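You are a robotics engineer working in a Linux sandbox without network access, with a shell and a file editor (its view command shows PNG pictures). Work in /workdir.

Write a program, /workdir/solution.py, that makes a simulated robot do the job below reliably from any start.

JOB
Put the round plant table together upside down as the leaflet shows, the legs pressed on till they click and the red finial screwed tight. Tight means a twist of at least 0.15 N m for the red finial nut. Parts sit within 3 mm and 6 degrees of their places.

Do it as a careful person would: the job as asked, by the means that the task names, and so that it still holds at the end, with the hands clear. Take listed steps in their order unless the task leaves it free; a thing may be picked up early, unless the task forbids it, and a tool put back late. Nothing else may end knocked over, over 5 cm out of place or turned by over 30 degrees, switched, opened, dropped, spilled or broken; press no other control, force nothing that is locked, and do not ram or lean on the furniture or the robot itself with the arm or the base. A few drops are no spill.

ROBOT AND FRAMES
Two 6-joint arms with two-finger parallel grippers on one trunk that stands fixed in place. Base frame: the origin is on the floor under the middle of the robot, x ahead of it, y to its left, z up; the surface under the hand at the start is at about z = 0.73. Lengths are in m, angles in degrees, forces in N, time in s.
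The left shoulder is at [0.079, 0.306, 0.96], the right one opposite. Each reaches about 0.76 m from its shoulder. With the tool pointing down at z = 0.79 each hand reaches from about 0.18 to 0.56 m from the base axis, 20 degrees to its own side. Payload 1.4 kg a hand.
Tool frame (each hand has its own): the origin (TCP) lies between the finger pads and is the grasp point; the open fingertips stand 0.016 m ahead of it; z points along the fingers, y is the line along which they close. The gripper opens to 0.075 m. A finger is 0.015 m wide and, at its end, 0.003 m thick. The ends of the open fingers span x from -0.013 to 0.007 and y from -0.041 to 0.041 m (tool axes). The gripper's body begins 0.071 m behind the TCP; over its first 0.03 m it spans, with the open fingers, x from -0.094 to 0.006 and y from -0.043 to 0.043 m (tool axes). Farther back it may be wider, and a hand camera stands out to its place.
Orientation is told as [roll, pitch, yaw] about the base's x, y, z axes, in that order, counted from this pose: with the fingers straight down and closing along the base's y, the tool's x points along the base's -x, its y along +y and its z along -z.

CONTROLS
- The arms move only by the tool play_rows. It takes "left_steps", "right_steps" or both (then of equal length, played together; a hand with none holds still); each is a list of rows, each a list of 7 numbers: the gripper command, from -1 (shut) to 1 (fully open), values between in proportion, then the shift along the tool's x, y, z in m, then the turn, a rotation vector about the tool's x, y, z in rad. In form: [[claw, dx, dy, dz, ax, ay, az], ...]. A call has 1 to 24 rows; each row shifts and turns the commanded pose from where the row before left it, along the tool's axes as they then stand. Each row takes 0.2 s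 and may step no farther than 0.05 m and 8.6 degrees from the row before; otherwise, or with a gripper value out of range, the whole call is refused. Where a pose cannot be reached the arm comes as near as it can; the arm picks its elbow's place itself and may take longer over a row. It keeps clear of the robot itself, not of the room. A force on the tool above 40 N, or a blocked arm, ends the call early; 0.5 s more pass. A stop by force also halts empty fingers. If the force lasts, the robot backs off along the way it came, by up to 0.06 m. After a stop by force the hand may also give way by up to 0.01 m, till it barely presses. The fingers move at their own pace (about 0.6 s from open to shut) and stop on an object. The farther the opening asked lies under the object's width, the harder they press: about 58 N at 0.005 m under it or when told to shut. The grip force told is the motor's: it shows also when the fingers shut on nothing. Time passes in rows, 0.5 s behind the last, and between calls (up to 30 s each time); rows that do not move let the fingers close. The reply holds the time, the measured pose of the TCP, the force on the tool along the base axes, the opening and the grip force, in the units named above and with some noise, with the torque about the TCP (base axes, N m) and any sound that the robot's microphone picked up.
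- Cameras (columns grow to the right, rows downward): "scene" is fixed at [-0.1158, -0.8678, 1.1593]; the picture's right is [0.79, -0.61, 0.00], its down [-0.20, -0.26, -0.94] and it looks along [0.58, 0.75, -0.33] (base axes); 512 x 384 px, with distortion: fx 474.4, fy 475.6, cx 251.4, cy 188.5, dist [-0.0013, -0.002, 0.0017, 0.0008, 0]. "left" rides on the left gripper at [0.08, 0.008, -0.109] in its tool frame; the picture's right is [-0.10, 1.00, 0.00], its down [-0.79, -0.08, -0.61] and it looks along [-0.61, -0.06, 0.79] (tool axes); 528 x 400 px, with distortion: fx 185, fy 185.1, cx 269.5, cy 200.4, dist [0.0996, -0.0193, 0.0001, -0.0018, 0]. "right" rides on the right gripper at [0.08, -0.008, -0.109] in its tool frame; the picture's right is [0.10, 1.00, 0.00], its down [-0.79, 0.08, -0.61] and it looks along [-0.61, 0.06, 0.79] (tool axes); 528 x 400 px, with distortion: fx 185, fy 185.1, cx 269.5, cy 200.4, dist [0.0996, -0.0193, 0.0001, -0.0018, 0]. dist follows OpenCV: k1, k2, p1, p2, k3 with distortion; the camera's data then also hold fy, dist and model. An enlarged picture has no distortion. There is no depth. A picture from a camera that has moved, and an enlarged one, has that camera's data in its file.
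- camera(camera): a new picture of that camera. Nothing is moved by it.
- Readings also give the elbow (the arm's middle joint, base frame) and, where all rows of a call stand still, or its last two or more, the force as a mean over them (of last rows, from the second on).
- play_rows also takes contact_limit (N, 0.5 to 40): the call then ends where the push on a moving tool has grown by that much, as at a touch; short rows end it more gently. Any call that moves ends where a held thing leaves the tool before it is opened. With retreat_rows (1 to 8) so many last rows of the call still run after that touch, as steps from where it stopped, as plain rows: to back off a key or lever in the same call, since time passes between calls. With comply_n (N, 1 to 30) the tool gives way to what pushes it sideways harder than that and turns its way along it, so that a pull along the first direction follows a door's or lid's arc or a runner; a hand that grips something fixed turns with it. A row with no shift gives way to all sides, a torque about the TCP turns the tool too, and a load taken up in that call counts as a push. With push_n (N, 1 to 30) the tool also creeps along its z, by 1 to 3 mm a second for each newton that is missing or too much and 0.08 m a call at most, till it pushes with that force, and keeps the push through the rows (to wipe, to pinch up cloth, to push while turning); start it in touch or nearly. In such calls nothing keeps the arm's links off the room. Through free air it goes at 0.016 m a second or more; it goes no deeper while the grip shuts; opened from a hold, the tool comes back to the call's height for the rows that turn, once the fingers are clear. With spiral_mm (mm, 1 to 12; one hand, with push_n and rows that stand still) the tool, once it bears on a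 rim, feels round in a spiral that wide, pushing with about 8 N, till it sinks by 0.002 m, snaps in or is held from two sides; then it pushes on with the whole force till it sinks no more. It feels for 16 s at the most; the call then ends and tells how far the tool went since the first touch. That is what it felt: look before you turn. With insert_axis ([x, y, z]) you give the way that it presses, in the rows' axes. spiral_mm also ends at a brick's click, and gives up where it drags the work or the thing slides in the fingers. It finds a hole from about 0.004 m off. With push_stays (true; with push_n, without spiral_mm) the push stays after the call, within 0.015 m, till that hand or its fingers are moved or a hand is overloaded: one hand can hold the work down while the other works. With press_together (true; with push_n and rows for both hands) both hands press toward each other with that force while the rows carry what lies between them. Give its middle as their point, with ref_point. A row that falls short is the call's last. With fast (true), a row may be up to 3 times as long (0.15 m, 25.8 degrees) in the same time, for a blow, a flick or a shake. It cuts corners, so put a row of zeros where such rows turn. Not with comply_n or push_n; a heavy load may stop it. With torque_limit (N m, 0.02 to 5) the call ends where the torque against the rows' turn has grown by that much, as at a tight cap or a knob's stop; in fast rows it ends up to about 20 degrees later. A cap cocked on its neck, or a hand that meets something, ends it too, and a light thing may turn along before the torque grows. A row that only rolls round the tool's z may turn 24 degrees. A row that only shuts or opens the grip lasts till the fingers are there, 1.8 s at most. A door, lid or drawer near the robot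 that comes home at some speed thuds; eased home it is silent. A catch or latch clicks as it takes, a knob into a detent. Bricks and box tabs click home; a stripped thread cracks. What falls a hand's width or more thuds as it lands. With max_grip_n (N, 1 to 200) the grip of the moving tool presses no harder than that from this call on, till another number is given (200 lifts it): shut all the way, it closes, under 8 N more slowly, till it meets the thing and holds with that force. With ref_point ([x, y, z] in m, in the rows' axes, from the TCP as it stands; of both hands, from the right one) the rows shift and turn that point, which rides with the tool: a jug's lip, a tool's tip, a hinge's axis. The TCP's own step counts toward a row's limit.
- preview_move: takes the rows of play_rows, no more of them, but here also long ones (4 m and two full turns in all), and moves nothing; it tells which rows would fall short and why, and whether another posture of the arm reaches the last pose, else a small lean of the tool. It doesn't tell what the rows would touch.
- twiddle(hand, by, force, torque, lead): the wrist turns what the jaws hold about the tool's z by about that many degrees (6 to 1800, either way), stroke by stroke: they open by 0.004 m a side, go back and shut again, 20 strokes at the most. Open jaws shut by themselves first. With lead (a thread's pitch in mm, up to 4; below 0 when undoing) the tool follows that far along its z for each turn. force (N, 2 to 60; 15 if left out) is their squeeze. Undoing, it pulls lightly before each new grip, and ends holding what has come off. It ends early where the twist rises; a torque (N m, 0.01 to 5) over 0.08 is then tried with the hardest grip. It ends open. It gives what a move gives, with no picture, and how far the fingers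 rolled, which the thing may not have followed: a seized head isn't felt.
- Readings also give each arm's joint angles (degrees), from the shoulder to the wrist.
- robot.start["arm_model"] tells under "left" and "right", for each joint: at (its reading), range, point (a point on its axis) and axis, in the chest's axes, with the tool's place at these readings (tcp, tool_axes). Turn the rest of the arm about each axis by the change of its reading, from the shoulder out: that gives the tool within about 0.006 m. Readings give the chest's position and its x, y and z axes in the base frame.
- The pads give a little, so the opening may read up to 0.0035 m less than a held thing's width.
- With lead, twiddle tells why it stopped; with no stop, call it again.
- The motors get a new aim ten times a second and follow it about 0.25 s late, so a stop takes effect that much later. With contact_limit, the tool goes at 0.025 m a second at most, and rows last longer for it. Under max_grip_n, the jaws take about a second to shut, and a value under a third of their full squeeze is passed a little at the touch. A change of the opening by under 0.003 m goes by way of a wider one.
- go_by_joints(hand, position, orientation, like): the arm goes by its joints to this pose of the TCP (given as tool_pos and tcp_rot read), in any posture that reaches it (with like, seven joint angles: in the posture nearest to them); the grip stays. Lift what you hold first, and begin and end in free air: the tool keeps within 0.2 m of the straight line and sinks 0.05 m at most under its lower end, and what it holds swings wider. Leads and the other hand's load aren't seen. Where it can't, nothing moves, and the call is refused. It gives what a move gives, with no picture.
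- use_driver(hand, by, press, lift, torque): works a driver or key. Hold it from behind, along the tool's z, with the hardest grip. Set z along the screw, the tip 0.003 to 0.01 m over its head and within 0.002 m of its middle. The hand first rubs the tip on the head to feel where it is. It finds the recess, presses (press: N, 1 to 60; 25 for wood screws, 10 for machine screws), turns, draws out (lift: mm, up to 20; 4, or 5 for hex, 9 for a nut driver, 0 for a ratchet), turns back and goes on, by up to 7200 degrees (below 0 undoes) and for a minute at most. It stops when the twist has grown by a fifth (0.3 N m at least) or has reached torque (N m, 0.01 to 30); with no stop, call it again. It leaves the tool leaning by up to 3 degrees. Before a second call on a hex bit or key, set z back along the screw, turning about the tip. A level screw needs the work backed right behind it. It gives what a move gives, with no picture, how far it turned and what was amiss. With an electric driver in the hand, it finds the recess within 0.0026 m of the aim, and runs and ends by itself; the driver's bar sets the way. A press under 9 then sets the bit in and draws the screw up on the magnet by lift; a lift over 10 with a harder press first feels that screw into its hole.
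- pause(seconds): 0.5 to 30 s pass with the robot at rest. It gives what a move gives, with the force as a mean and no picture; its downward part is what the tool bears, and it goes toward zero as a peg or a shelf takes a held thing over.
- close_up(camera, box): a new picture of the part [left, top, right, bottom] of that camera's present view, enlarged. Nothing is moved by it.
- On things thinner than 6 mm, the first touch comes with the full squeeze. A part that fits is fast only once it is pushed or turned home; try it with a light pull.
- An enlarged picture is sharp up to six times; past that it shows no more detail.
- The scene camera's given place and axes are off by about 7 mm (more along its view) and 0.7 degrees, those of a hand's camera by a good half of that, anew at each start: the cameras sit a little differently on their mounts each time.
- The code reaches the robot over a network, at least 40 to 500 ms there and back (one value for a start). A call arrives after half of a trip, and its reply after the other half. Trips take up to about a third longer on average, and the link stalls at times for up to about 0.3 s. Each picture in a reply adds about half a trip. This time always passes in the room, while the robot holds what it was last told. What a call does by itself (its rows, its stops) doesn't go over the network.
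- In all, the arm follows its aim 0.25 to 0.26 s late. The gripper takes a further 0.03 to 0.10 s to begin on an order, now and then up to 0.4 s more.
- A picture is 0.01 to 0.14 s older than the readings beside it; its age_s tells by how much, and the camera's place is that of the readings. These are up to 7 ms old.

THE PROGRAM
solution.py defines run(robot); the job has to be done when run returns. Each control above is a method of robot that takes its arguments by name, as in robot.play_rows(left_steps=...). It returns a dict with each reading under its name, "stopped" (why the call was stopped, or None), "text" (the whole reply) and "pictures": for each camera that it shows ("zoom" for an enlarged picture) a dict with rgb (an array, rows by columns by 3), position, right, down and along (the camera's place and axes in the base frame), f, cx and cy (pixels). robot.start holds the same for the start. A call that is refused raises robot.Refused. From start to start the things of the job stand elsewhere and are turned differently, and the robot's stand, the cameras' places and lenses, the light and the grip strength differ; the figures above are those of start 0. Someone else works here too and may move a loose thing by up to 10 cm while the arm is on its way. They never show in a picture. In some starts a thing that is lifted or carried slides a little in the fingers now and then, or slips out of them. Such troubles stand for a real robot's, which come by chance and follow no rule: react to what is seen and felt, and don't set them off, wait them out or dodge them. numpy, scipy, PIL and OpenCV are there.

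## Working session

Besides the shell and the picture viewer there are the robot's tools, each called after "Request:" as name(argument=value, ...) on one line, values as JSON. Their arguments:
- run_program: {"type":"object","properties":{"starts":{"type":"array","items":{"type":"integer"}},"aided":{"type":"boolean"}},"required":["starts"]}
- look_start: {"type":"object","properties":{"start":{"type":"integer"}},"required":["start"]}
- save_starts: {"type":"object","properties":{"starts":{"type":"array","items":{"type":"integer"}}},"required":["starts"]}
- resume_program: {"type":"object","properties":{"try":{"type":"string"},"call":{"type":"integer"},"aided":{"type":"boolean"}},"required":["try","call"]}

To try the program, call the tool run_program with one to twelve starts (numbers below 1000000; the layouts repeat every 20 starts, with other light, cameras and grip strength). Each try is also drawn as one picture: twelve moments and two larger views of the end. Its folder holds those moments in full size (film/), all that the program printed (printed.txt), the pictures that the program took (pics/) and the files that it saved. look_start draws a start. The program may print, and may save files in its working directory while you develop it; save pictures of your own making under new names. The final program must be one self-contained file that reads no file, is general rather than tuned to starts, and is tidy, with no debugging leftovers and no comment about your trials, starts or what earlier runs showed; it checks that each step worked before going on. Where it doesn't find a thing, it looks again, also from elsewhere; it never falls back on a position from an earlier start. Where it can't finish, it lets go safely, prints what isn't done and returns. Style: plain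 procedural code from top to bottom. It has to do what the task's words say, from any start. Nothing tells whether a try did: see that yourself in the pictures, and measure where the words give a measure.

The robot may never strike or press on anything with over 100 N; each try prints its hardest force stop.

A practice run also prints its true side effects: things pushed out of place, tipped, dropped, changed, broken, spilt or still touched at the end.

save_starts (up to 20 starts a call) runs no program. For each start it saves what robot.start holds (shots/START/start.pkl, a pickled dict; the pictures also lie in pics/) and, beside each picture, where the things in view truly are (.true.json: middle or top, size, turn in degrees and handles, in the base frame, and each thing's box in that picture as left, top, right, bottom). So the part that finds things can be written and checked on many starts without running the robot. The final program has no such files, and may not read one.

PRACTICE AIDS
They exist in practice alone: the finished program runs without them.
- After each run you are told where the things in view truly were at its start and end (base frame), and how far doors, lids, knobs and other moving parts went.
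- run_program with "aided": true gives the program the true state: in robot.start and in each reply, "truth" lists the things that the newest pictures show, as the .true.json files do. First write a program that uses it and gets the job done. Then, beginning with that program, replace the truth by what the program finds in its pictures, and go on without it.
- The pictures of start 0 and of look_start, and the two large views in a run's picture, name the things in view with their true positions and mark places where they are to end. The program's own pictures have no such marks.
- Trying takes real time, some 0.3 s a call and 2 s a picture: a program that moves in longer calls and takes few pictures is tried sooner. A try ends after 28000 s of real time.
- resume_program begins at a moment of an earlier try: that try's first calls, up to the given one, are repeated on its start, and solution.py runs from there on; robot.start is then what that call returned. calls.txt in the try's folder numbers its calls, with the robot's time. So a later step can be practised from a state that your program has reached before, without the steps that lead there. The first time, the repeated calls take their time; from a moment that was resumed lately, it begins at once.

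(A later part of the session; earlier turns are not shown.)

Request:
run_program(starts=[342,343,344,346,349,353,354,355,358,359])

```text
start 342: the program ran to its end; ended at 931 s after 580 calls; force stops 0; side effects: none; picture: runs/050_start342/film.png
truly, at the start (base frame, m): walnut apron rail middle [0.415, -0.531, 0.736], turned -23.0 degrees; walnut bun foot middle [0.297, 0.374, 0.74], turned 74.0 degrees; walnut apron rail middle [0.396, -0.407, 0.754], turned 90.0 degrees; walnut bun foot middle [0.572, 0.289, 0.74], turned 46.0 degrees; walnut apron rail middle [0.256, -0.187, 0.754], turned 95.0 degrees; walnut bun foot middle [0.213, -0.106, 0.74], turned 38.0 degrees; walnut apron rail middle [0.452, -0.354, 0.754], turned 125.0 degrees; walnut bun foot middle [0.569, 0.109, 0.743], turned -67.0 degrees; stretcher with the stud middle [0.48, -0.263, 0.752], turned -4.0 degrees; stretcher with the middle hole middle [0.306, -0.318, 0.745], turned -179.0 degrees; turned table leg middle [0.49, 0.265, 0.817], turned -90.0 degrees; turned table leg middle [0.49, 0.203, 0.817], turned -90.0 degrees; turned table leg middle [0.49, 0.141, 0.817], turned -90.0 degrees; turned table leg middle [0.49, 0.079, 0.817], turned -90.0 degrees; red finial nut middle [0.566, 0.054, 0.743], turned -174.0 degrees; round plant table top middle [0.405, -0.09, 0.755], turned -90.0 degrees
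truly, at the end (base frame, m): walnut apron rail middle [0.344, -0.09, 0.77], turned 90.0 degrees; walnut bun foot middle [0.344, -0.03, 0.912], turned -121.0 degrees; walnut apron rail middle [0.405, -0.03, 0.77], turned 179.0 degrees; walnut bun foot middle [0.464, -0.151, 0.912], turned 1.0 degrees; walnut apron rail middle [0.464, -0.091, 0.77], turned 89.0 degrees; walnut bun foot middle [0.465, -0.031, 0.912], turned -97.0 degrees; walnut apron rail middle [0.404, -0.15, 0.77], turned -180.0 degrees; walnut bun foot middle [0.344, -0.15, 0.912], turned -83.0 degrees; stretcher with the stud middle [0.404, -0.091, 0.9], turned 44.0 degrees; stretcher with the middle hole middle [0.404, -0.091, 0.896], turned -46.0 degrees; turned table leg middle [0.464, -0.151, 0.833], turned -90.0 degrees; turned table leg middle [0.344, -0.15, 0.833], turned -120.0 degrees; turned table leg middle [0.465, -0.031, 0.833], turned 120.0 degrees; turned table leg middle [0.345, -0.03, 0.833], turned -91.0 degrees; red finial nut middle [0.404, -0.091, 0.911], turned 172.0 degrees
Setback: the leg has turned in the fingers
Setback: the fingers do not get down to the foot
The table is put together.

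start 343: the program ran to its end; ended at 1268 s after 712 calls; force stops 0; side effects: none; picture: runs/050_start343/film.png
truly, at the start (base frame, m): walnut apron rail middle [0.579, -0.245, 0.745], turned -90.0 degrees; walnut bun foot middle [0.564, 0.217, 0.744], turned 25.0 degrees; walnut apron rail middle [0.529, -0.516, 0.736], turned 16.0 degrees; walnut bun foot middle [0.536, 0.161, 0.749], turned 0.0 degrees; walnut apron rail middle [0.576, -0.425, 0.736], turned -93.0 degrees; walnut bun foot middle [0.313, 0.076, 0.749], turned 53.0 degrees; walnut apron rail middle [0.363, -0.247, 0.754], turned 10.0 degrees; walnut bun foot middle [0.443, 0.203, 0.749], turned -171.0 degrees; stretcher with the stud middle [0.206, -0.263, 0.739], turned 88.0 degrees; stretcher with the middle hole middle [0.353, -0.396, 0.746], turned -124.0 degrees; turned table leg middle [0.49, 0.265, 0.817], turned -90.0 degrees; turned table leg middle [0.49, 0.203, 0.817], turned -90.0 degrees; turned table leg middle [0.49, 0.141, 0.817], turned -90.0 degrees; turned table leg middle [0.49, 0.079, 0.817], turned -90.0 degrees; red finial nut middle [0.352, 0.368, 0.739], turned 99.0 degrees; round plant table top middle [0.405, -0.09, 0.755], turned -90.0 degrees
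truly, at the end (base frame, m): walnut apron rail middle [0.402, -0.15, 0.77], turned -1.0 degrees; walnut bun foot middle [0.342, -0.029, 0.912], turned -8.0 degrees; walnut apron rail middle [0.403, -0.029, 0.77], turned 0.0 degrees; walnut bun foot middle [0.462, -0.03, 0.912], turned 49.0 degrees; walnut apron rail middle [0.342, -0.09, 0.77], turned 90.0 degrees; walnut bun foot middle [0.462, -0.15, 0.912], turned -97.0 degrees; walnut apron rail middle [0.462, -0.089, 0.77], turned 89.0 degrees; walnut bun foot middle [0.342, -0.149, 0.912], turned -81.0 degrees; stretcher with the stud middle [0.402, -0.09, 0.9], turned -136.0 degrees; stretcher with the middle hole middle [0.403, -0.09, 0.896], turned -45.0 degrees; turned table leg middle [0.462, -0.15, 0.833], turned -87.0 degrees; turned table leg middle [0.342, -0.149, 0.833], turned -60.0 degrees; turned table leg middle [0.462, -0.03, 0.833], turned -74.0 degrees; turned table leg middle [0.342, -0.029, 0.833], turned -91.0 degrees; red finial nut middle [0.402, -0.09, 0.911], turned 110.0 degrees; yellow cloth middle [0.56, 0.429, 0.746], its own corners [[0.547, 0.525, 0.731], [0.475, 0.428, 0.731], [0.547, 0.339, 0.738], [0.656, 0.505, 0.732]], 30% lying open
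Setback: out of the left arm's reach
The table is put together.

start 344: the program ran to its end; ended at 962 s after 518 calls; force stops 0; side effects: none; picture: runs/050_start344/film.png
truly, at the start (base frame, m): walnut apron rail middle [0.548, -0.333, 0.754], turned -92.0 degrees; walnut bun foot middle [0.346, 0.133, 0.749], turned 8.0 degrees; walnut apron rail middle [0.486, -0.247, 0.754], turned -163.0 degrees; walnut bun foot middle [0.582, 0.175, 0.74], turned 161.0 degrees; walnut apron rail middle [0.22, -0.239, 0.75], turned 18.0 degrees; walnut bun foot middle [0.498, 0.335, 0.74], turned 97.0 degrees; walnut apron rail middle [0.427, -0.481, 0.754], turned 114.0 degrees; walnut bun foot middle [0.258, 0.25, 0.749], turned 147.0 degrees; stretcher with the stud middle [0.37, -0.355, 0.756], turned -90.0 degrees; stretcher with the middle hole middle [0.309, -0.341, 0.753], turned 86.0 degrees; turned table leg middle [0.49, 0.265, 0.817], turned -90.0 degrees; turned table leg middle [0.49, 0.203, 0.817], turned -90.0 degrees; turned table leg middle [0.49, 0.141, 0.817], turned -90.0 degrees; turned table leg middle [0.49, 0.079, 0.817], turned -90.0 degrees; red finial nut middle [0.233, -0.024, 0.739], turned -3.0 degrees; yellow cloth middle [0.56, 0.429, 0.746], its own corners [[0.547, 0.525, 0.731], [0.475, 0.428, 0.731], [0.547, 0.339, 0.738], [0.656, 0.505, 0.732]], 30% lying open
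truly, at the end (base frame, m): walnut apron rail middle [0.345, -0.09, 0.77], turned -90.0 degrees; walnut bun foot middle [0.345, -0.15, 0.912], turned 143.0 degrees; walnut apron rail middle [0.405, -0.15, 0.77], turned -179.0 degrees; walnut bun foot middle [0.345, -0.029, 0.912], turned 55.0 degrees; walnut apron rail middle [0.464, -0.09, 0.77], turned 90.0 degrees; walnut bun foot middle [0.465, -0.03, 0.912], turned -38.0 degrees; walnut apron rail middle [0.405, -0.03, 0.77], turned 180.0 degrees; walnut bun foot middle [0.465, -0.15, 0.912], turned -3.0 degrees; stretcher with the stud middle [0.405, -0.09, 0.9], turned -135.0 degrees; stretcher with the middle hole middle [0.405, -0.09, 0.896], turned 135.0 degrees; turned table leg middle [0.465, -0.15, 0.833], turned -59.0 degrees; turned table leg middle [0.345, -0.15, 0.833], turned -71.0 degrees; turned table leg middle [0.465, -0.03, 0.833], turned -164.0 degrees; turned table leg middle [0.345, -0.03, 0.833], turned -90.0 degrees; red finial nut middle [0.405, -0.09, 0.911], turned 68.0 degrees
The table is put together.

start 346: the program ran to its end; ended at 891 s after 560 calls; force stops 0; side effects: none; picture: runs/050_start346/film.png
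truly, at the start (base frame, m): walnut apron rail middle [0.477, -0.279, 0.754], turned 99.0 degrees; walnut bun foot middle [0.577, 0.082, 0.74], turned -112.0 degrees; walnut apron rail middle [0.582, -0.457, 0.751], turned 12.0 degrees; walnut bun foot middle [0.543, 0.256, 0.749], turned 15.0 degrees; walnut apron rail middle [0.58, -0.241, 0.745], turned 103.0 degrees; walnut bun foot middle [0.404, 0.18, 0.749], turned 0.0 degrees; walnut apron rail middle [0.482, -0.387, 0.754], turned 5.0 degrees; walnut bun foot middle [0.203, 0.071, 0.74], turned -143.0 degrees; stretcher with the stud middle [0.37, -0.355, 0.756], turned -90.0 degrees; stretcher with the middle hole middle [0.305, -0.355, 0.753], turned -90.0 degrees; turned table leg middle [0.49, 0.265, 0.817], turned -90.0 degrees; turned table leg middle [0.49, 0.203, 0.817], turned -90.0 degrees; turned table leg middle [0.49, 0.141, 0.817], turned -90.0 degrees; turned table leg middle [0.49, 0.079, 0.817], turned -90.0 degrees; red finial nut middle [0.29, 0.283, 0.748], turned -97.0 degrees; round plant table top middle [0.405, -0.09, 0.755], turned -90.0 degrees
truly, at the end (base frame, m): walnut apron rail middle [0.464, -0.091, 0.77], turned 90.0 degrees; walnut bun foot middle [0.344, -0.03, 0.912], turned -112.0 degrees; walnut apron rail middle [0.344, -0.09, 0.77], turned 90.0 degrees; walnut bun foot middle [0.465, -0.031, 0.912], turned 73.0 degrees; walnut apron rail middle [0.404, -0.151, 0.77], turned 0.0 degrees; walnut bun foot middle [0.344, -0.15, 0.912], turned 13.0 degrees; walnut apron rail middle [0.405, -0.031, 0.77], turned -1.0 degrees; walnut bun foot middle [0.463, -0.151, 0.912], turned -39.0 degrees; stretcher with the stud middle [0.404, -0.091, 0.9], turned 44.0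 degrees; stretcher with the middle hole middle [0.405, -0.091, 0.896], turned -46.0 degrees; turned table leg middle [0.464, -0.151, 0.833], turned -76.0 degrees; turned table leg middle [0.344, -0.15, 0.833], turned -74.0 degrees; turned table leg middle [0.465, -0.031, 0.833], turned -90.0 degrees; turned table leg middle [0.345, -0.03, 0.833], turned -90.0 degrees; red finial nut middle [0.404, -0.091, 0.911], turned -76.0 degrees
The table is put together.

start 349: the program ran to its end; ended at 807 s after 509 calls; force stops 0; side effects: none; picture: runs/050_start349/film.png
truly, at the start (base frame, m): walnut apron rail middle [0.458, 0.103, 0.754], turned 137.0 degrees; walnut bun foot middle [0.316, 0.555, 0.749], turned -14.0 degrees; walnut apron rail middle [0.546, 0.155, 0.754], turned -89.0 degrees; walnut bun foot middle [0.578, 0.513, 0.74], turned -109.0 degrees; walnut apron rail middle [0.266, 0.095, 0.754], turned -95.0 degrees; walnut bun foot middle [0.433, 0.617, 0.749], turned -31.0 degrees; walnut apron rail middle [0.429, -0.039, 0.754], turned -84.0 degrees; walnut bun foot middle [0.28, 0.627, 0.749], turned 4.0 degrees; stretcher with the stud middle [0.219, 0.154, 0.739], turned -90.0 degrees; stretcher with the middle hole middle [0.567, -0.008, 0.746], turned -29.0 degrees; turned table leg middle [0.49, 0.715, 0.817], turned -90.0 degrees; turned table leg middle [0.49, 0.653, 0.817], turned -90.0 degrees; turned table leg middle [0.49, 0.591, 0.817], turned -90.0 degrees; turned table leg middle [0.49, 0.529, 0.817], turned -90.0 degrees; red finial nut middle [0.216, 0.58, 0.739], turned -140.0 degrees; round plant table top middle [0.405, 0.36, 0.755], turned -90.0 degrees
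truly, at the end (base frame, m): walnut apron rail middle [0.405, 0.419, 0.77], turned 180.0 degrees; walnut bun foot middle [0.465, 0.419, 0.912], turned -106.0 degrees; walnut apron rail middle [0.405, 0.3, 0.77], turned 0.0 degrees; walnut bun foot middle [0.344, 0.299, 0.912], turned -111.0 degrees; walnut apron rail middle [0.465, 0.359, 0.77], turned -90.0 degrees; walnut bun foot middle [0.345, 0.419, 0.912], turned 179.0 degrees; walnut apron rail middle [0.344, 0.359, 0.77], turned 90.0 degrees; walnut bun foot middle [0.465, 0.299, 0.912], turned 49.0 degrees; stretcher with the stud middle [0.405, 0.359, 0.9], turned 44.0 degrees; stretcher with the middle hole middle [0.405, 0.359, 0.896], turned -46.0 degrees; turned table leg middle [0.344, 0.3, 0.833], turned -91.0 degrees; turned table leg middle [0.345, 0.42, 0.833], turned -90.0 degrees; turned table leg middle [0.464, 0.299, 0.833], turned -90.0 degrees; turned table leg middle [0.465, 0.419, 0.833], turned -90.0 degrees; red finial nut middle [0.405, 0.359, 0.911], turned -53.0 degrees; round plant table top middle [0.405, 0.359, 0.755], turned -90.0 degrees
The table is put together.

start 353: the program ran to its end; ended at 893 s after 552 calls; force stops 0; side effects: none; picture: runs/050_start353/film.png
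truly, at the start (base frame, m): walnut apron rail middle [0.58, -0.214, 0.745], turned 81.0 degrees; walnut bun foot middle [0.548, 0.161, 0.749], turned -36.0 degrees; walnut apron rail middle [0.588, -0.427, 0.75], turned -19.0 degrees; walnut bun foot middle [0.572, 0.106, 0.74], turned 104.0 degrees; walnut apron rail middle [0.45, -0.295, 0.754], turned -90.0 degrees; walnut bun foot middle [0.275, 0.131, 0.749], turned 93.0 degrees; walnut apron rail middle [0.214, -0.343, 0.75], turned 27.0 degrees; walnut bun foot middle [0.412, -0.247, 0.749], turned -180.0 degrees; stretcher with the stud middle [0.39, -0.377, 0.753], turned -77.0 degrees; stretcher with the middle hole middle [0.315, -0.341, 0.753], turned -95.0 degrees; turned table leg middle [0.49, 0.265, 0.817], turned -90.0 degrees; turned table leg middle [0.49, 0.203, 0.817], turned -90.0 degrees; turned table leg middle [0.49, 0.141, 0.817], turned -90.0 degrees; turned table leg middle [0.49, 0.079, 0.817], turned -90.0 degrees; round plant table top middle [0.405, -0.09, 0.755], turned -90.0 degrees; plant table parts board middle [0.405, -0.09, 0.74], turned -90.0 degrees
truly, at the end (base frame, m): walnut apron rail middle [0.403, -0.15, 0.77], turned 180.0 degrees; walnut bun foot middle [0.343, -0.15, 0.912], turned -127.0 degrees; walnut apron rail middle [0.344, -0.09, 0.77], turned 89.0 degrees; walnut bun foot middle [0.344, -0.029, 0.912], turned 105.0 degrees; walnut apron rail middle [0.404, -0.03, 0.77], turned 180.0 degrees; walnut bun foot middle [0.462, -0.151, 0.912], turned -13.0 degrees; walnut apron rail middle [0.463, -0.091, 0.77], turned 89.0 degrees; walnut bun foot middle [0.464, -0.03, 0.912], turned -120.0 degrees; stretcher with the stud middle [0.404, -0.09, 0.9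], turned 44.0 degrees; stretcher with the middle hole middle [0.404, -0.09, 0.896], turned -46.0 degrees; turned table leg middle [0.463, -0.151, 0.833], turned -122.0 degrees; turned table leg middle [0.343, -0.149, 0.833], turned -75.0 degrees; turned table leg middle [0.464, -0.031, 0.833], turned -61.0 degrees; turned table leg middle [0.344, -0.029, 0.833], turned -91.0 degrees; red finial nut middle [0.404, -0.09, 0.911], turned 97.0 degrees
The table is put together.

start 354: the program ran to its end; ended at 1026 s after 622 calls; force stops 0; side effects: none; picture: runs/050_start354/film.png
truly, at the start (base frame, m): walnut apron rail middle [0.588, -0.108, 0.736], turned -83.0 degrees; walnut bun foot middle [0.293, 0.091, 0.749], turned 0.0 degrees; walnut apron rail middle [0.249, -0.341, 0.753], turned 128.0 degrees; walnut bun foot middle [0.481, 0.376, 0.74], turned 171.0 degrees; walnut apron rail middle [0.583, 0.021, 0.736], turned 77.0 degrees; walnut bun foot middle [0.353, 0.198, 0.749], turned -91.0 degrees; walnut apron rail middle [0.579, -0.495, 0.736], turned -98.0 degrees; walnut bun foot middle [0.377, 0.095, 0.749], turned -117.0 degrees; stretcher with the stud middle [0.348, -0.337, 0.753], turned 91.0 degrees; stretcher with the middle hole middle [0.22, -0.101, 0.736], turned 79.0 degrees; turned table leg middle [0.49, 0.265, 0.817], turned -90.0 degrees; turned table leg middle [0.49, 0.203, 0.817], turned -90.0 degrees; turned table leg middle [0.49, 0.141, 0.817], turned -90.0 degrees; turned table leg middle [0.49, 0.079, 0.817], turned -90.0 degrees; red finial nut middle [0.279, 0.282, 0.748], turned -139.0 degrees; round plant table top middle [0.405, -0.09, 0.755], turned -90.0 degrees
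truly, at the end (base frame, m): walnut apron rail middle [0.404, -0.148, 0.77], turned 180.0 degrees; walnut bun foot middle [0.343, -0.148, 0.912], turned 1.0 degrees; walnut apron rail middle [0.464, -0.089, 0.77], turned -91.0 degrees; walnut bun foot middle [0.344, -0.028, 0.912], turned -24.0 degrees; walnut apron rail middle [0.344, -0.088, 0.77], turned -91.0 degrees; walnut bun foot middle [0.463, -0.148, 0.912], turned -92.0 degrees; walnut apron rail middle [0.404, -0.029, 0.77], turned -1.0 degrees; walnut bun foot middle [0.464, -0.029, 0.912], turned -42.0 degrees; stretcher with the stud middle [0.404, -0.088, 0.9], turned -136.0 degrees; stretcher with the middle hole middle [0.404, -0.088, 0.896], turned 134.0 degrees; turned table leg middle [0.463, -0.149, 0.833], turned -61.0 degrees; turned table leg middle [0.343, -0.148, 0.833], turned 135.0 degrees; turned table leg middle [0.464, -0.029, 0.833], turned 165.0 degrees; turned table leg middle [0.344, -0.028, 0.833], turned -90.0 degrees; red finial nut middle [0.404, -0.088, 0.911], turned 47.0 degrees; yellow cloth middle [0.56, 0.429, 0.746], its own corners [[0.547, 0.525, 0.731], [0.475, 0.428, 0.731], [0.547, 0.339, 0.738], [0.656, 0.505, 0.732]], 30% lying open
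The table is put together.

start 355: the program ran to its end; ended at 1010 s after 585 calls; force stops 0; side effects: none; picture: runs/050_start355/film.png
truly, at the start (base frame, m): walnut apron rail middle [0.551, -0.262, 0.754], turned 85.0 degrees; walnut bun foot middle [0.422, 0.337, 0.74], turned -131.0 degrees; walnut apron rail middle [0.576, -0.38, 0.751], turned -169.0 degrees; walnut bun foot middle [0.606, 0.18, 0.74], turned -134.0 degrees; walnut apron rail middle [0.267, -0.344, 0.754], turned -81.0 degrees; walnut bun foot middle [0.352, 0.339, 0.74], turned 25.0 degrees; walnut apron rail middle [0.59, -0.477, 0.736], turned 91.0 degrees; walnut bun foot middle [0.279, 0.205, 0.749], turned -103.0 degrees; stretcher with the stud middle [0.386, -0.359, 0.754], turned -103.0 degrees; stretcher with the middle hole middle [0.305, -0.355, 0.753], turned -90.0 degrees; turned table leg middle [0.49, 0.265, 0.817], turned -90.0 degrees; turned table leg middle [0.49, 0.203, 0.817], turned -90.0 degrees; turned table leg middle [0.49, 0.141, 0.817], turned -90.0 degrees; turned table leg middle [0.49, 0.079, 0.817], turned -90.0 degrees; red finial nut middle [0.567, 0.232, 0.743], turned -18.0 degrees; round plant table top middle [0.405, -0.09, 0.755], turned -90.0 degrees
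truly, at the end (base frame, m): walnut apron rail middle [0.407, -0.03, 0.77], turned 0.0 degrees; walnut bun foot middle [0.467, -0.03, 0.912], turned -114.0 degrees; walnut apron rail middle [0.407, -0.15, 0.77], turned 180.0 degrees; walnut bun foot middle [0.347, -0.03, 0.912], turned -164.0 degrees; walnut apron rail middle [0.466, -0.09, 0.77], turned -90.0 degrees; walnut bun foot middle [0.346, -0.15, 0.912], turned 71.0 degrees; walnut apron rail middle [0.347, -0.09, 0.77], turned -90.0 degrees; walnut bun foot middle [0.467, -0.15, 0.912], turned 151.0 degrees; stretcher with the stud middle [0.407, -0.09, 0.9], turned -135.0 degrees; stretcher with the middle hole middle [0.407, -0.09, 0.896], turned 135.0 degrees; turned table leg middle [0.466, -0.15, 0.833], turned -90.0 degrees; turned table leg middle [0.346, -0.15, 0.833], turned 164.0 degrees; turned table leg middle [0.466, -0.03, 0.833], turned -59.0 degrees; turned table leg middle [0.346, -0.03, 0.833], turned -90.0 degrees; red finial nut middle [0.407, -0.09, 0.911], turned -24.0 degrees
The table is put together.

start 358: the program ran to its end; ended at 1017 s after 593 calls; force stops 0; side effects: none; picture: runs/050_start358/film.png
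truly, at the start (base frame, m): walnut apron rail middle [0.574, -0.234, 0.75], turned 121.0 degrees; walnut bun foot middle [0.315, 0.303, 0.749], turned -40.0 degrees; walnut apron rail middle [0.42, -0.463, 0.754], turned 90.0 degrees; walnut bun foot middle [0.58, 0.099, 0.74], turned -23.0 degrees; walnut apron rail middle [0.431, -0.346, 0.754], turned 110.0 degrees; walnut bun foot middle [0.332, 0.232, 0.749], turned -105.0 degrees; walnut apron rail middle [0.487, -0.364, 0.754], turned 83.0 degrees; walnut bun foot middle [0.582, -0.069, 0.74], turned 32.0 degrees; stretcher with the stud middle [0.548, -0.436, 0.748], turned -77.0 degrees; stretcher with the middle hole middle [0.305, -0.355, 0.753], turned -90.0 degrees; turned table leg middle [0.49, 0.265, 0.817], turned -90.0 degrees; turned table leg middle [0.49, 0.203, 0.817], turned -90.0 degrees; turned table leg middle [0.49, 0.141, 0.817], turned -90.0 degrees; turned table leg middle [0.49, 0.079, 0.817], turned -90.0 degrees; red finial nut middle [0.443, 0.089, 0.748], turned -161.0 degrees; round plant table top middle [0.405, -0.09, 0.755], turned -90.0 degrees
truly, at the end (base frame, m): walnut apron rail middle [0.343, -0.092, 0.77], turned 90.0 degrees; walnut bun foot middle [0.464, -0.15, 0.912], turned -26.0 degrees; walnut apron rail middle [0.402, -0.032, 0.77], turned -179.0 degrees; walnut bun foot middle [0.462, -0.031, 0.912], turned 161.0 degrees; walnut apron rail middle [0.462, -0.091, 0.77], turned -89.0 degrees; walnut bun foot middle [0.343, -0.152, 0.912], turned -42.0 degrees; walnut apron rail middle [0.404, -0.151, 0.77], turned 0.0 degrees; walnut bun foot middle [0.342, -0.032, 0.912], turned 94.0 degrees; stretcher with the stud middle [0.403, -0.091, 0.9],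 turned 45.0 degrees; stretcher with the middle hole middle [0.403, -0.091, 0.896], turned -44.0 degrees; turned table leg middle [0.463, -0.151, 0.833], turned -74.0 degrees; turned table leg middle [0.343, -0.152, 0.833], turned -90.0 degrees; turned table leg middle [0.462, -0.031, 0.833], turned 151.0 degrees; turned table leg middle [0.342, -0.032, 0.833], turned -89.0 degrees; red finial nut middle [0.403, -0.091, 0.911], turned -105.0 degrees
Setback: the foot has turned in the fingers
Setback: out of the left arm's reach
Setback: the foot is not seen where it was
The table is put together.

start 359: the program ran to its end; ended at 1060 s after 584 calls; force stops 0; side effects: none; picture: runs/050_start359/film.png
truly, at the start (base frame, m): walnut apron rail middle [0.576, -0.34, 0.736], turned -88.0 degrees; walnut bun foot middle [0.337, 0.238, 0.749], turned -143.0 degrees; walnut apron rail middle [0.425, -0.402, 0.754], turned 56.0 degrees; walnut bun foot middle [0.569, 0.311, 0.74], turned 103.0 degrees; walnut apron rail middle [0.207, -0.317, 0.745], turned -131.0 degrees; walnut bun foot middle [0.434, 0.136, 0.749], turned -87.0 degrees; walnut apron rail middle [0.662, -0.393, 0.745], turned -179.0 degrees; walnut bun foot middle [0.36, 0.073, 0.749], turned 22.0 degrees; stretcher with the stud middle [0.45, -0.255, 0.748], turned -2.0 degrees; stretcher with the middle hole middle [0.305, -0.355, 0.753], turned -90.0 degrees; turned table leg middle [0.49, 0.265, 0.817], turned -90.0 degrees; turned table leg middle [0.49, 0.203, 0.817], turned -90.0 degrees; turned table leg middle [0.49, 0.141, 0.817], turned -90.0 degrees; turned table leg middle [0.49, 0.079, 0.817], turned -90.0 degrees; red finial nut middle [0.202,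 0.069, 0.739], turned -68.0 degrees; round plant table top middle [0.405, -0.09, 0.755], turned -90.0 degrees
truly, at the end (base frame, m): walnut apron rail middle [0.403, -0.15, 0.77], turned 0.0 degrees; walnut bun foot middle [0.464, -0.15, 0.912], turned -144.0 degrees; walnut apron rail middle [0.404, -0.03, 0.77], turned 0.0 degrees; walnut bun foot middle [0.344, -0.03, 0.912], turned -3.0 degrees; walnut apron rail middle [0.463, -0.09, 0.77], turned -90.0 degrees; walnut bun foot middle [0.463, -0.03, 0.912], turned -90.0 degrees; walnut apron rail middle [0.343, -0.09, 0.77], turned -90.0 degrees; walnut bun foot middle [0.343, -0.15, 0.912], turned 20.0 degrees; stretcher with the stud middle [0.403, -0.09, 0.9], turned 45.0 degrees; stretcher with the middle hole middle [0.404, -0.09, 0.896], turned -45.0 degrees; turned table leg middle [0.463, -0.15, 0.833], turned -60.0 degrees; turned table leg middle [0.343, -0.15, 0.833], turned -75.0 degrees; turned table leg middle [0.463, -0.03, 0.833], turned -75.0 degrees; turned table leg middle [0.343, -0.03, 0.833], turned -90.0 degrees; red finial nut middle [0.403, -0.09, 0.911], turned -161.0 degrees
The table is put together.
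```

View /workdir/runs/049_start425/film.png

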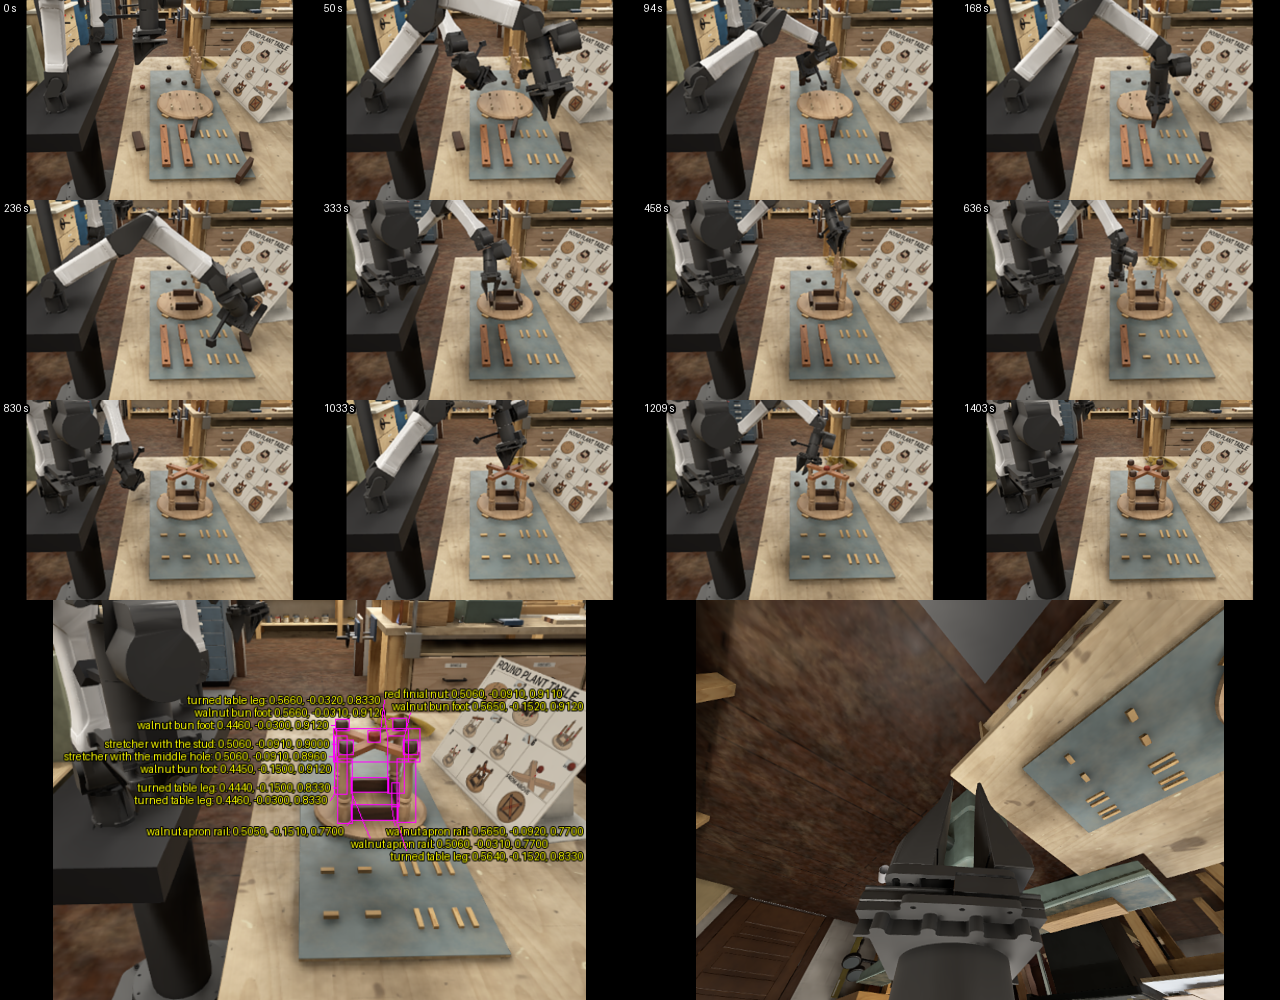

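```bash
cd /workdir && md5sum solution.py runs/049_start385/solution.py runs/050_start359/solution.py && grep -nE "^(import|from) " solution.py; grep -nciE "pickle|open\(|truth|# DEV|layout|trial|start [0-9]" solution.py; cat runs/049_*/printed.txt runs/050_*/printed.txt | cut -c1-95 | sort | uniq -c | sort -rn
```

```text
2d529dd289434a1009fa1dc3bd6fcad3  solution.py
2d529dd289434a1009fa1dc3bd6fcad3  runs/049_start385/solution.py
2d529dd289434a1009fa1dc3bd6fcad3  runs/050_start359/solution.py
7:import itertools
8:from contextlib import suppress
10:import cv2
11:import numpy as np
12:from scipy.ndimage import maximum_filter
13:from scipy.optimize import linprog
14:from scipy.sparse.csgraph import dijkstra
15:from scipy.spatial import ConvexHull
0
     20 The table is put together.
      2 Setback: the lower slipped out of the fingers
      2 Setback: out of the left arm's reach
      1 Setback: the right arm was stopped in row 2 (right hand): the held thing left the tool; the com
      1 Setback: the right arm was stopped in row 1 (right hand): the held thing left the tool; the com
      1 Setback: the rail is not seen where it was
      1 Setback: the rail has turned in the fingers
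      1 Setback: the nut is not seen where it was
      1 Setback: the leg is not seen where it was
      1 Setback: the leg has turned in the fingers
      1 Setback: the foot is not seen where it was
      1 Setback: the foot has turned in the fingers
      1 Setback: the fingers do not get down to the foot
      1 Setback: no grip leads the nut to its place
```

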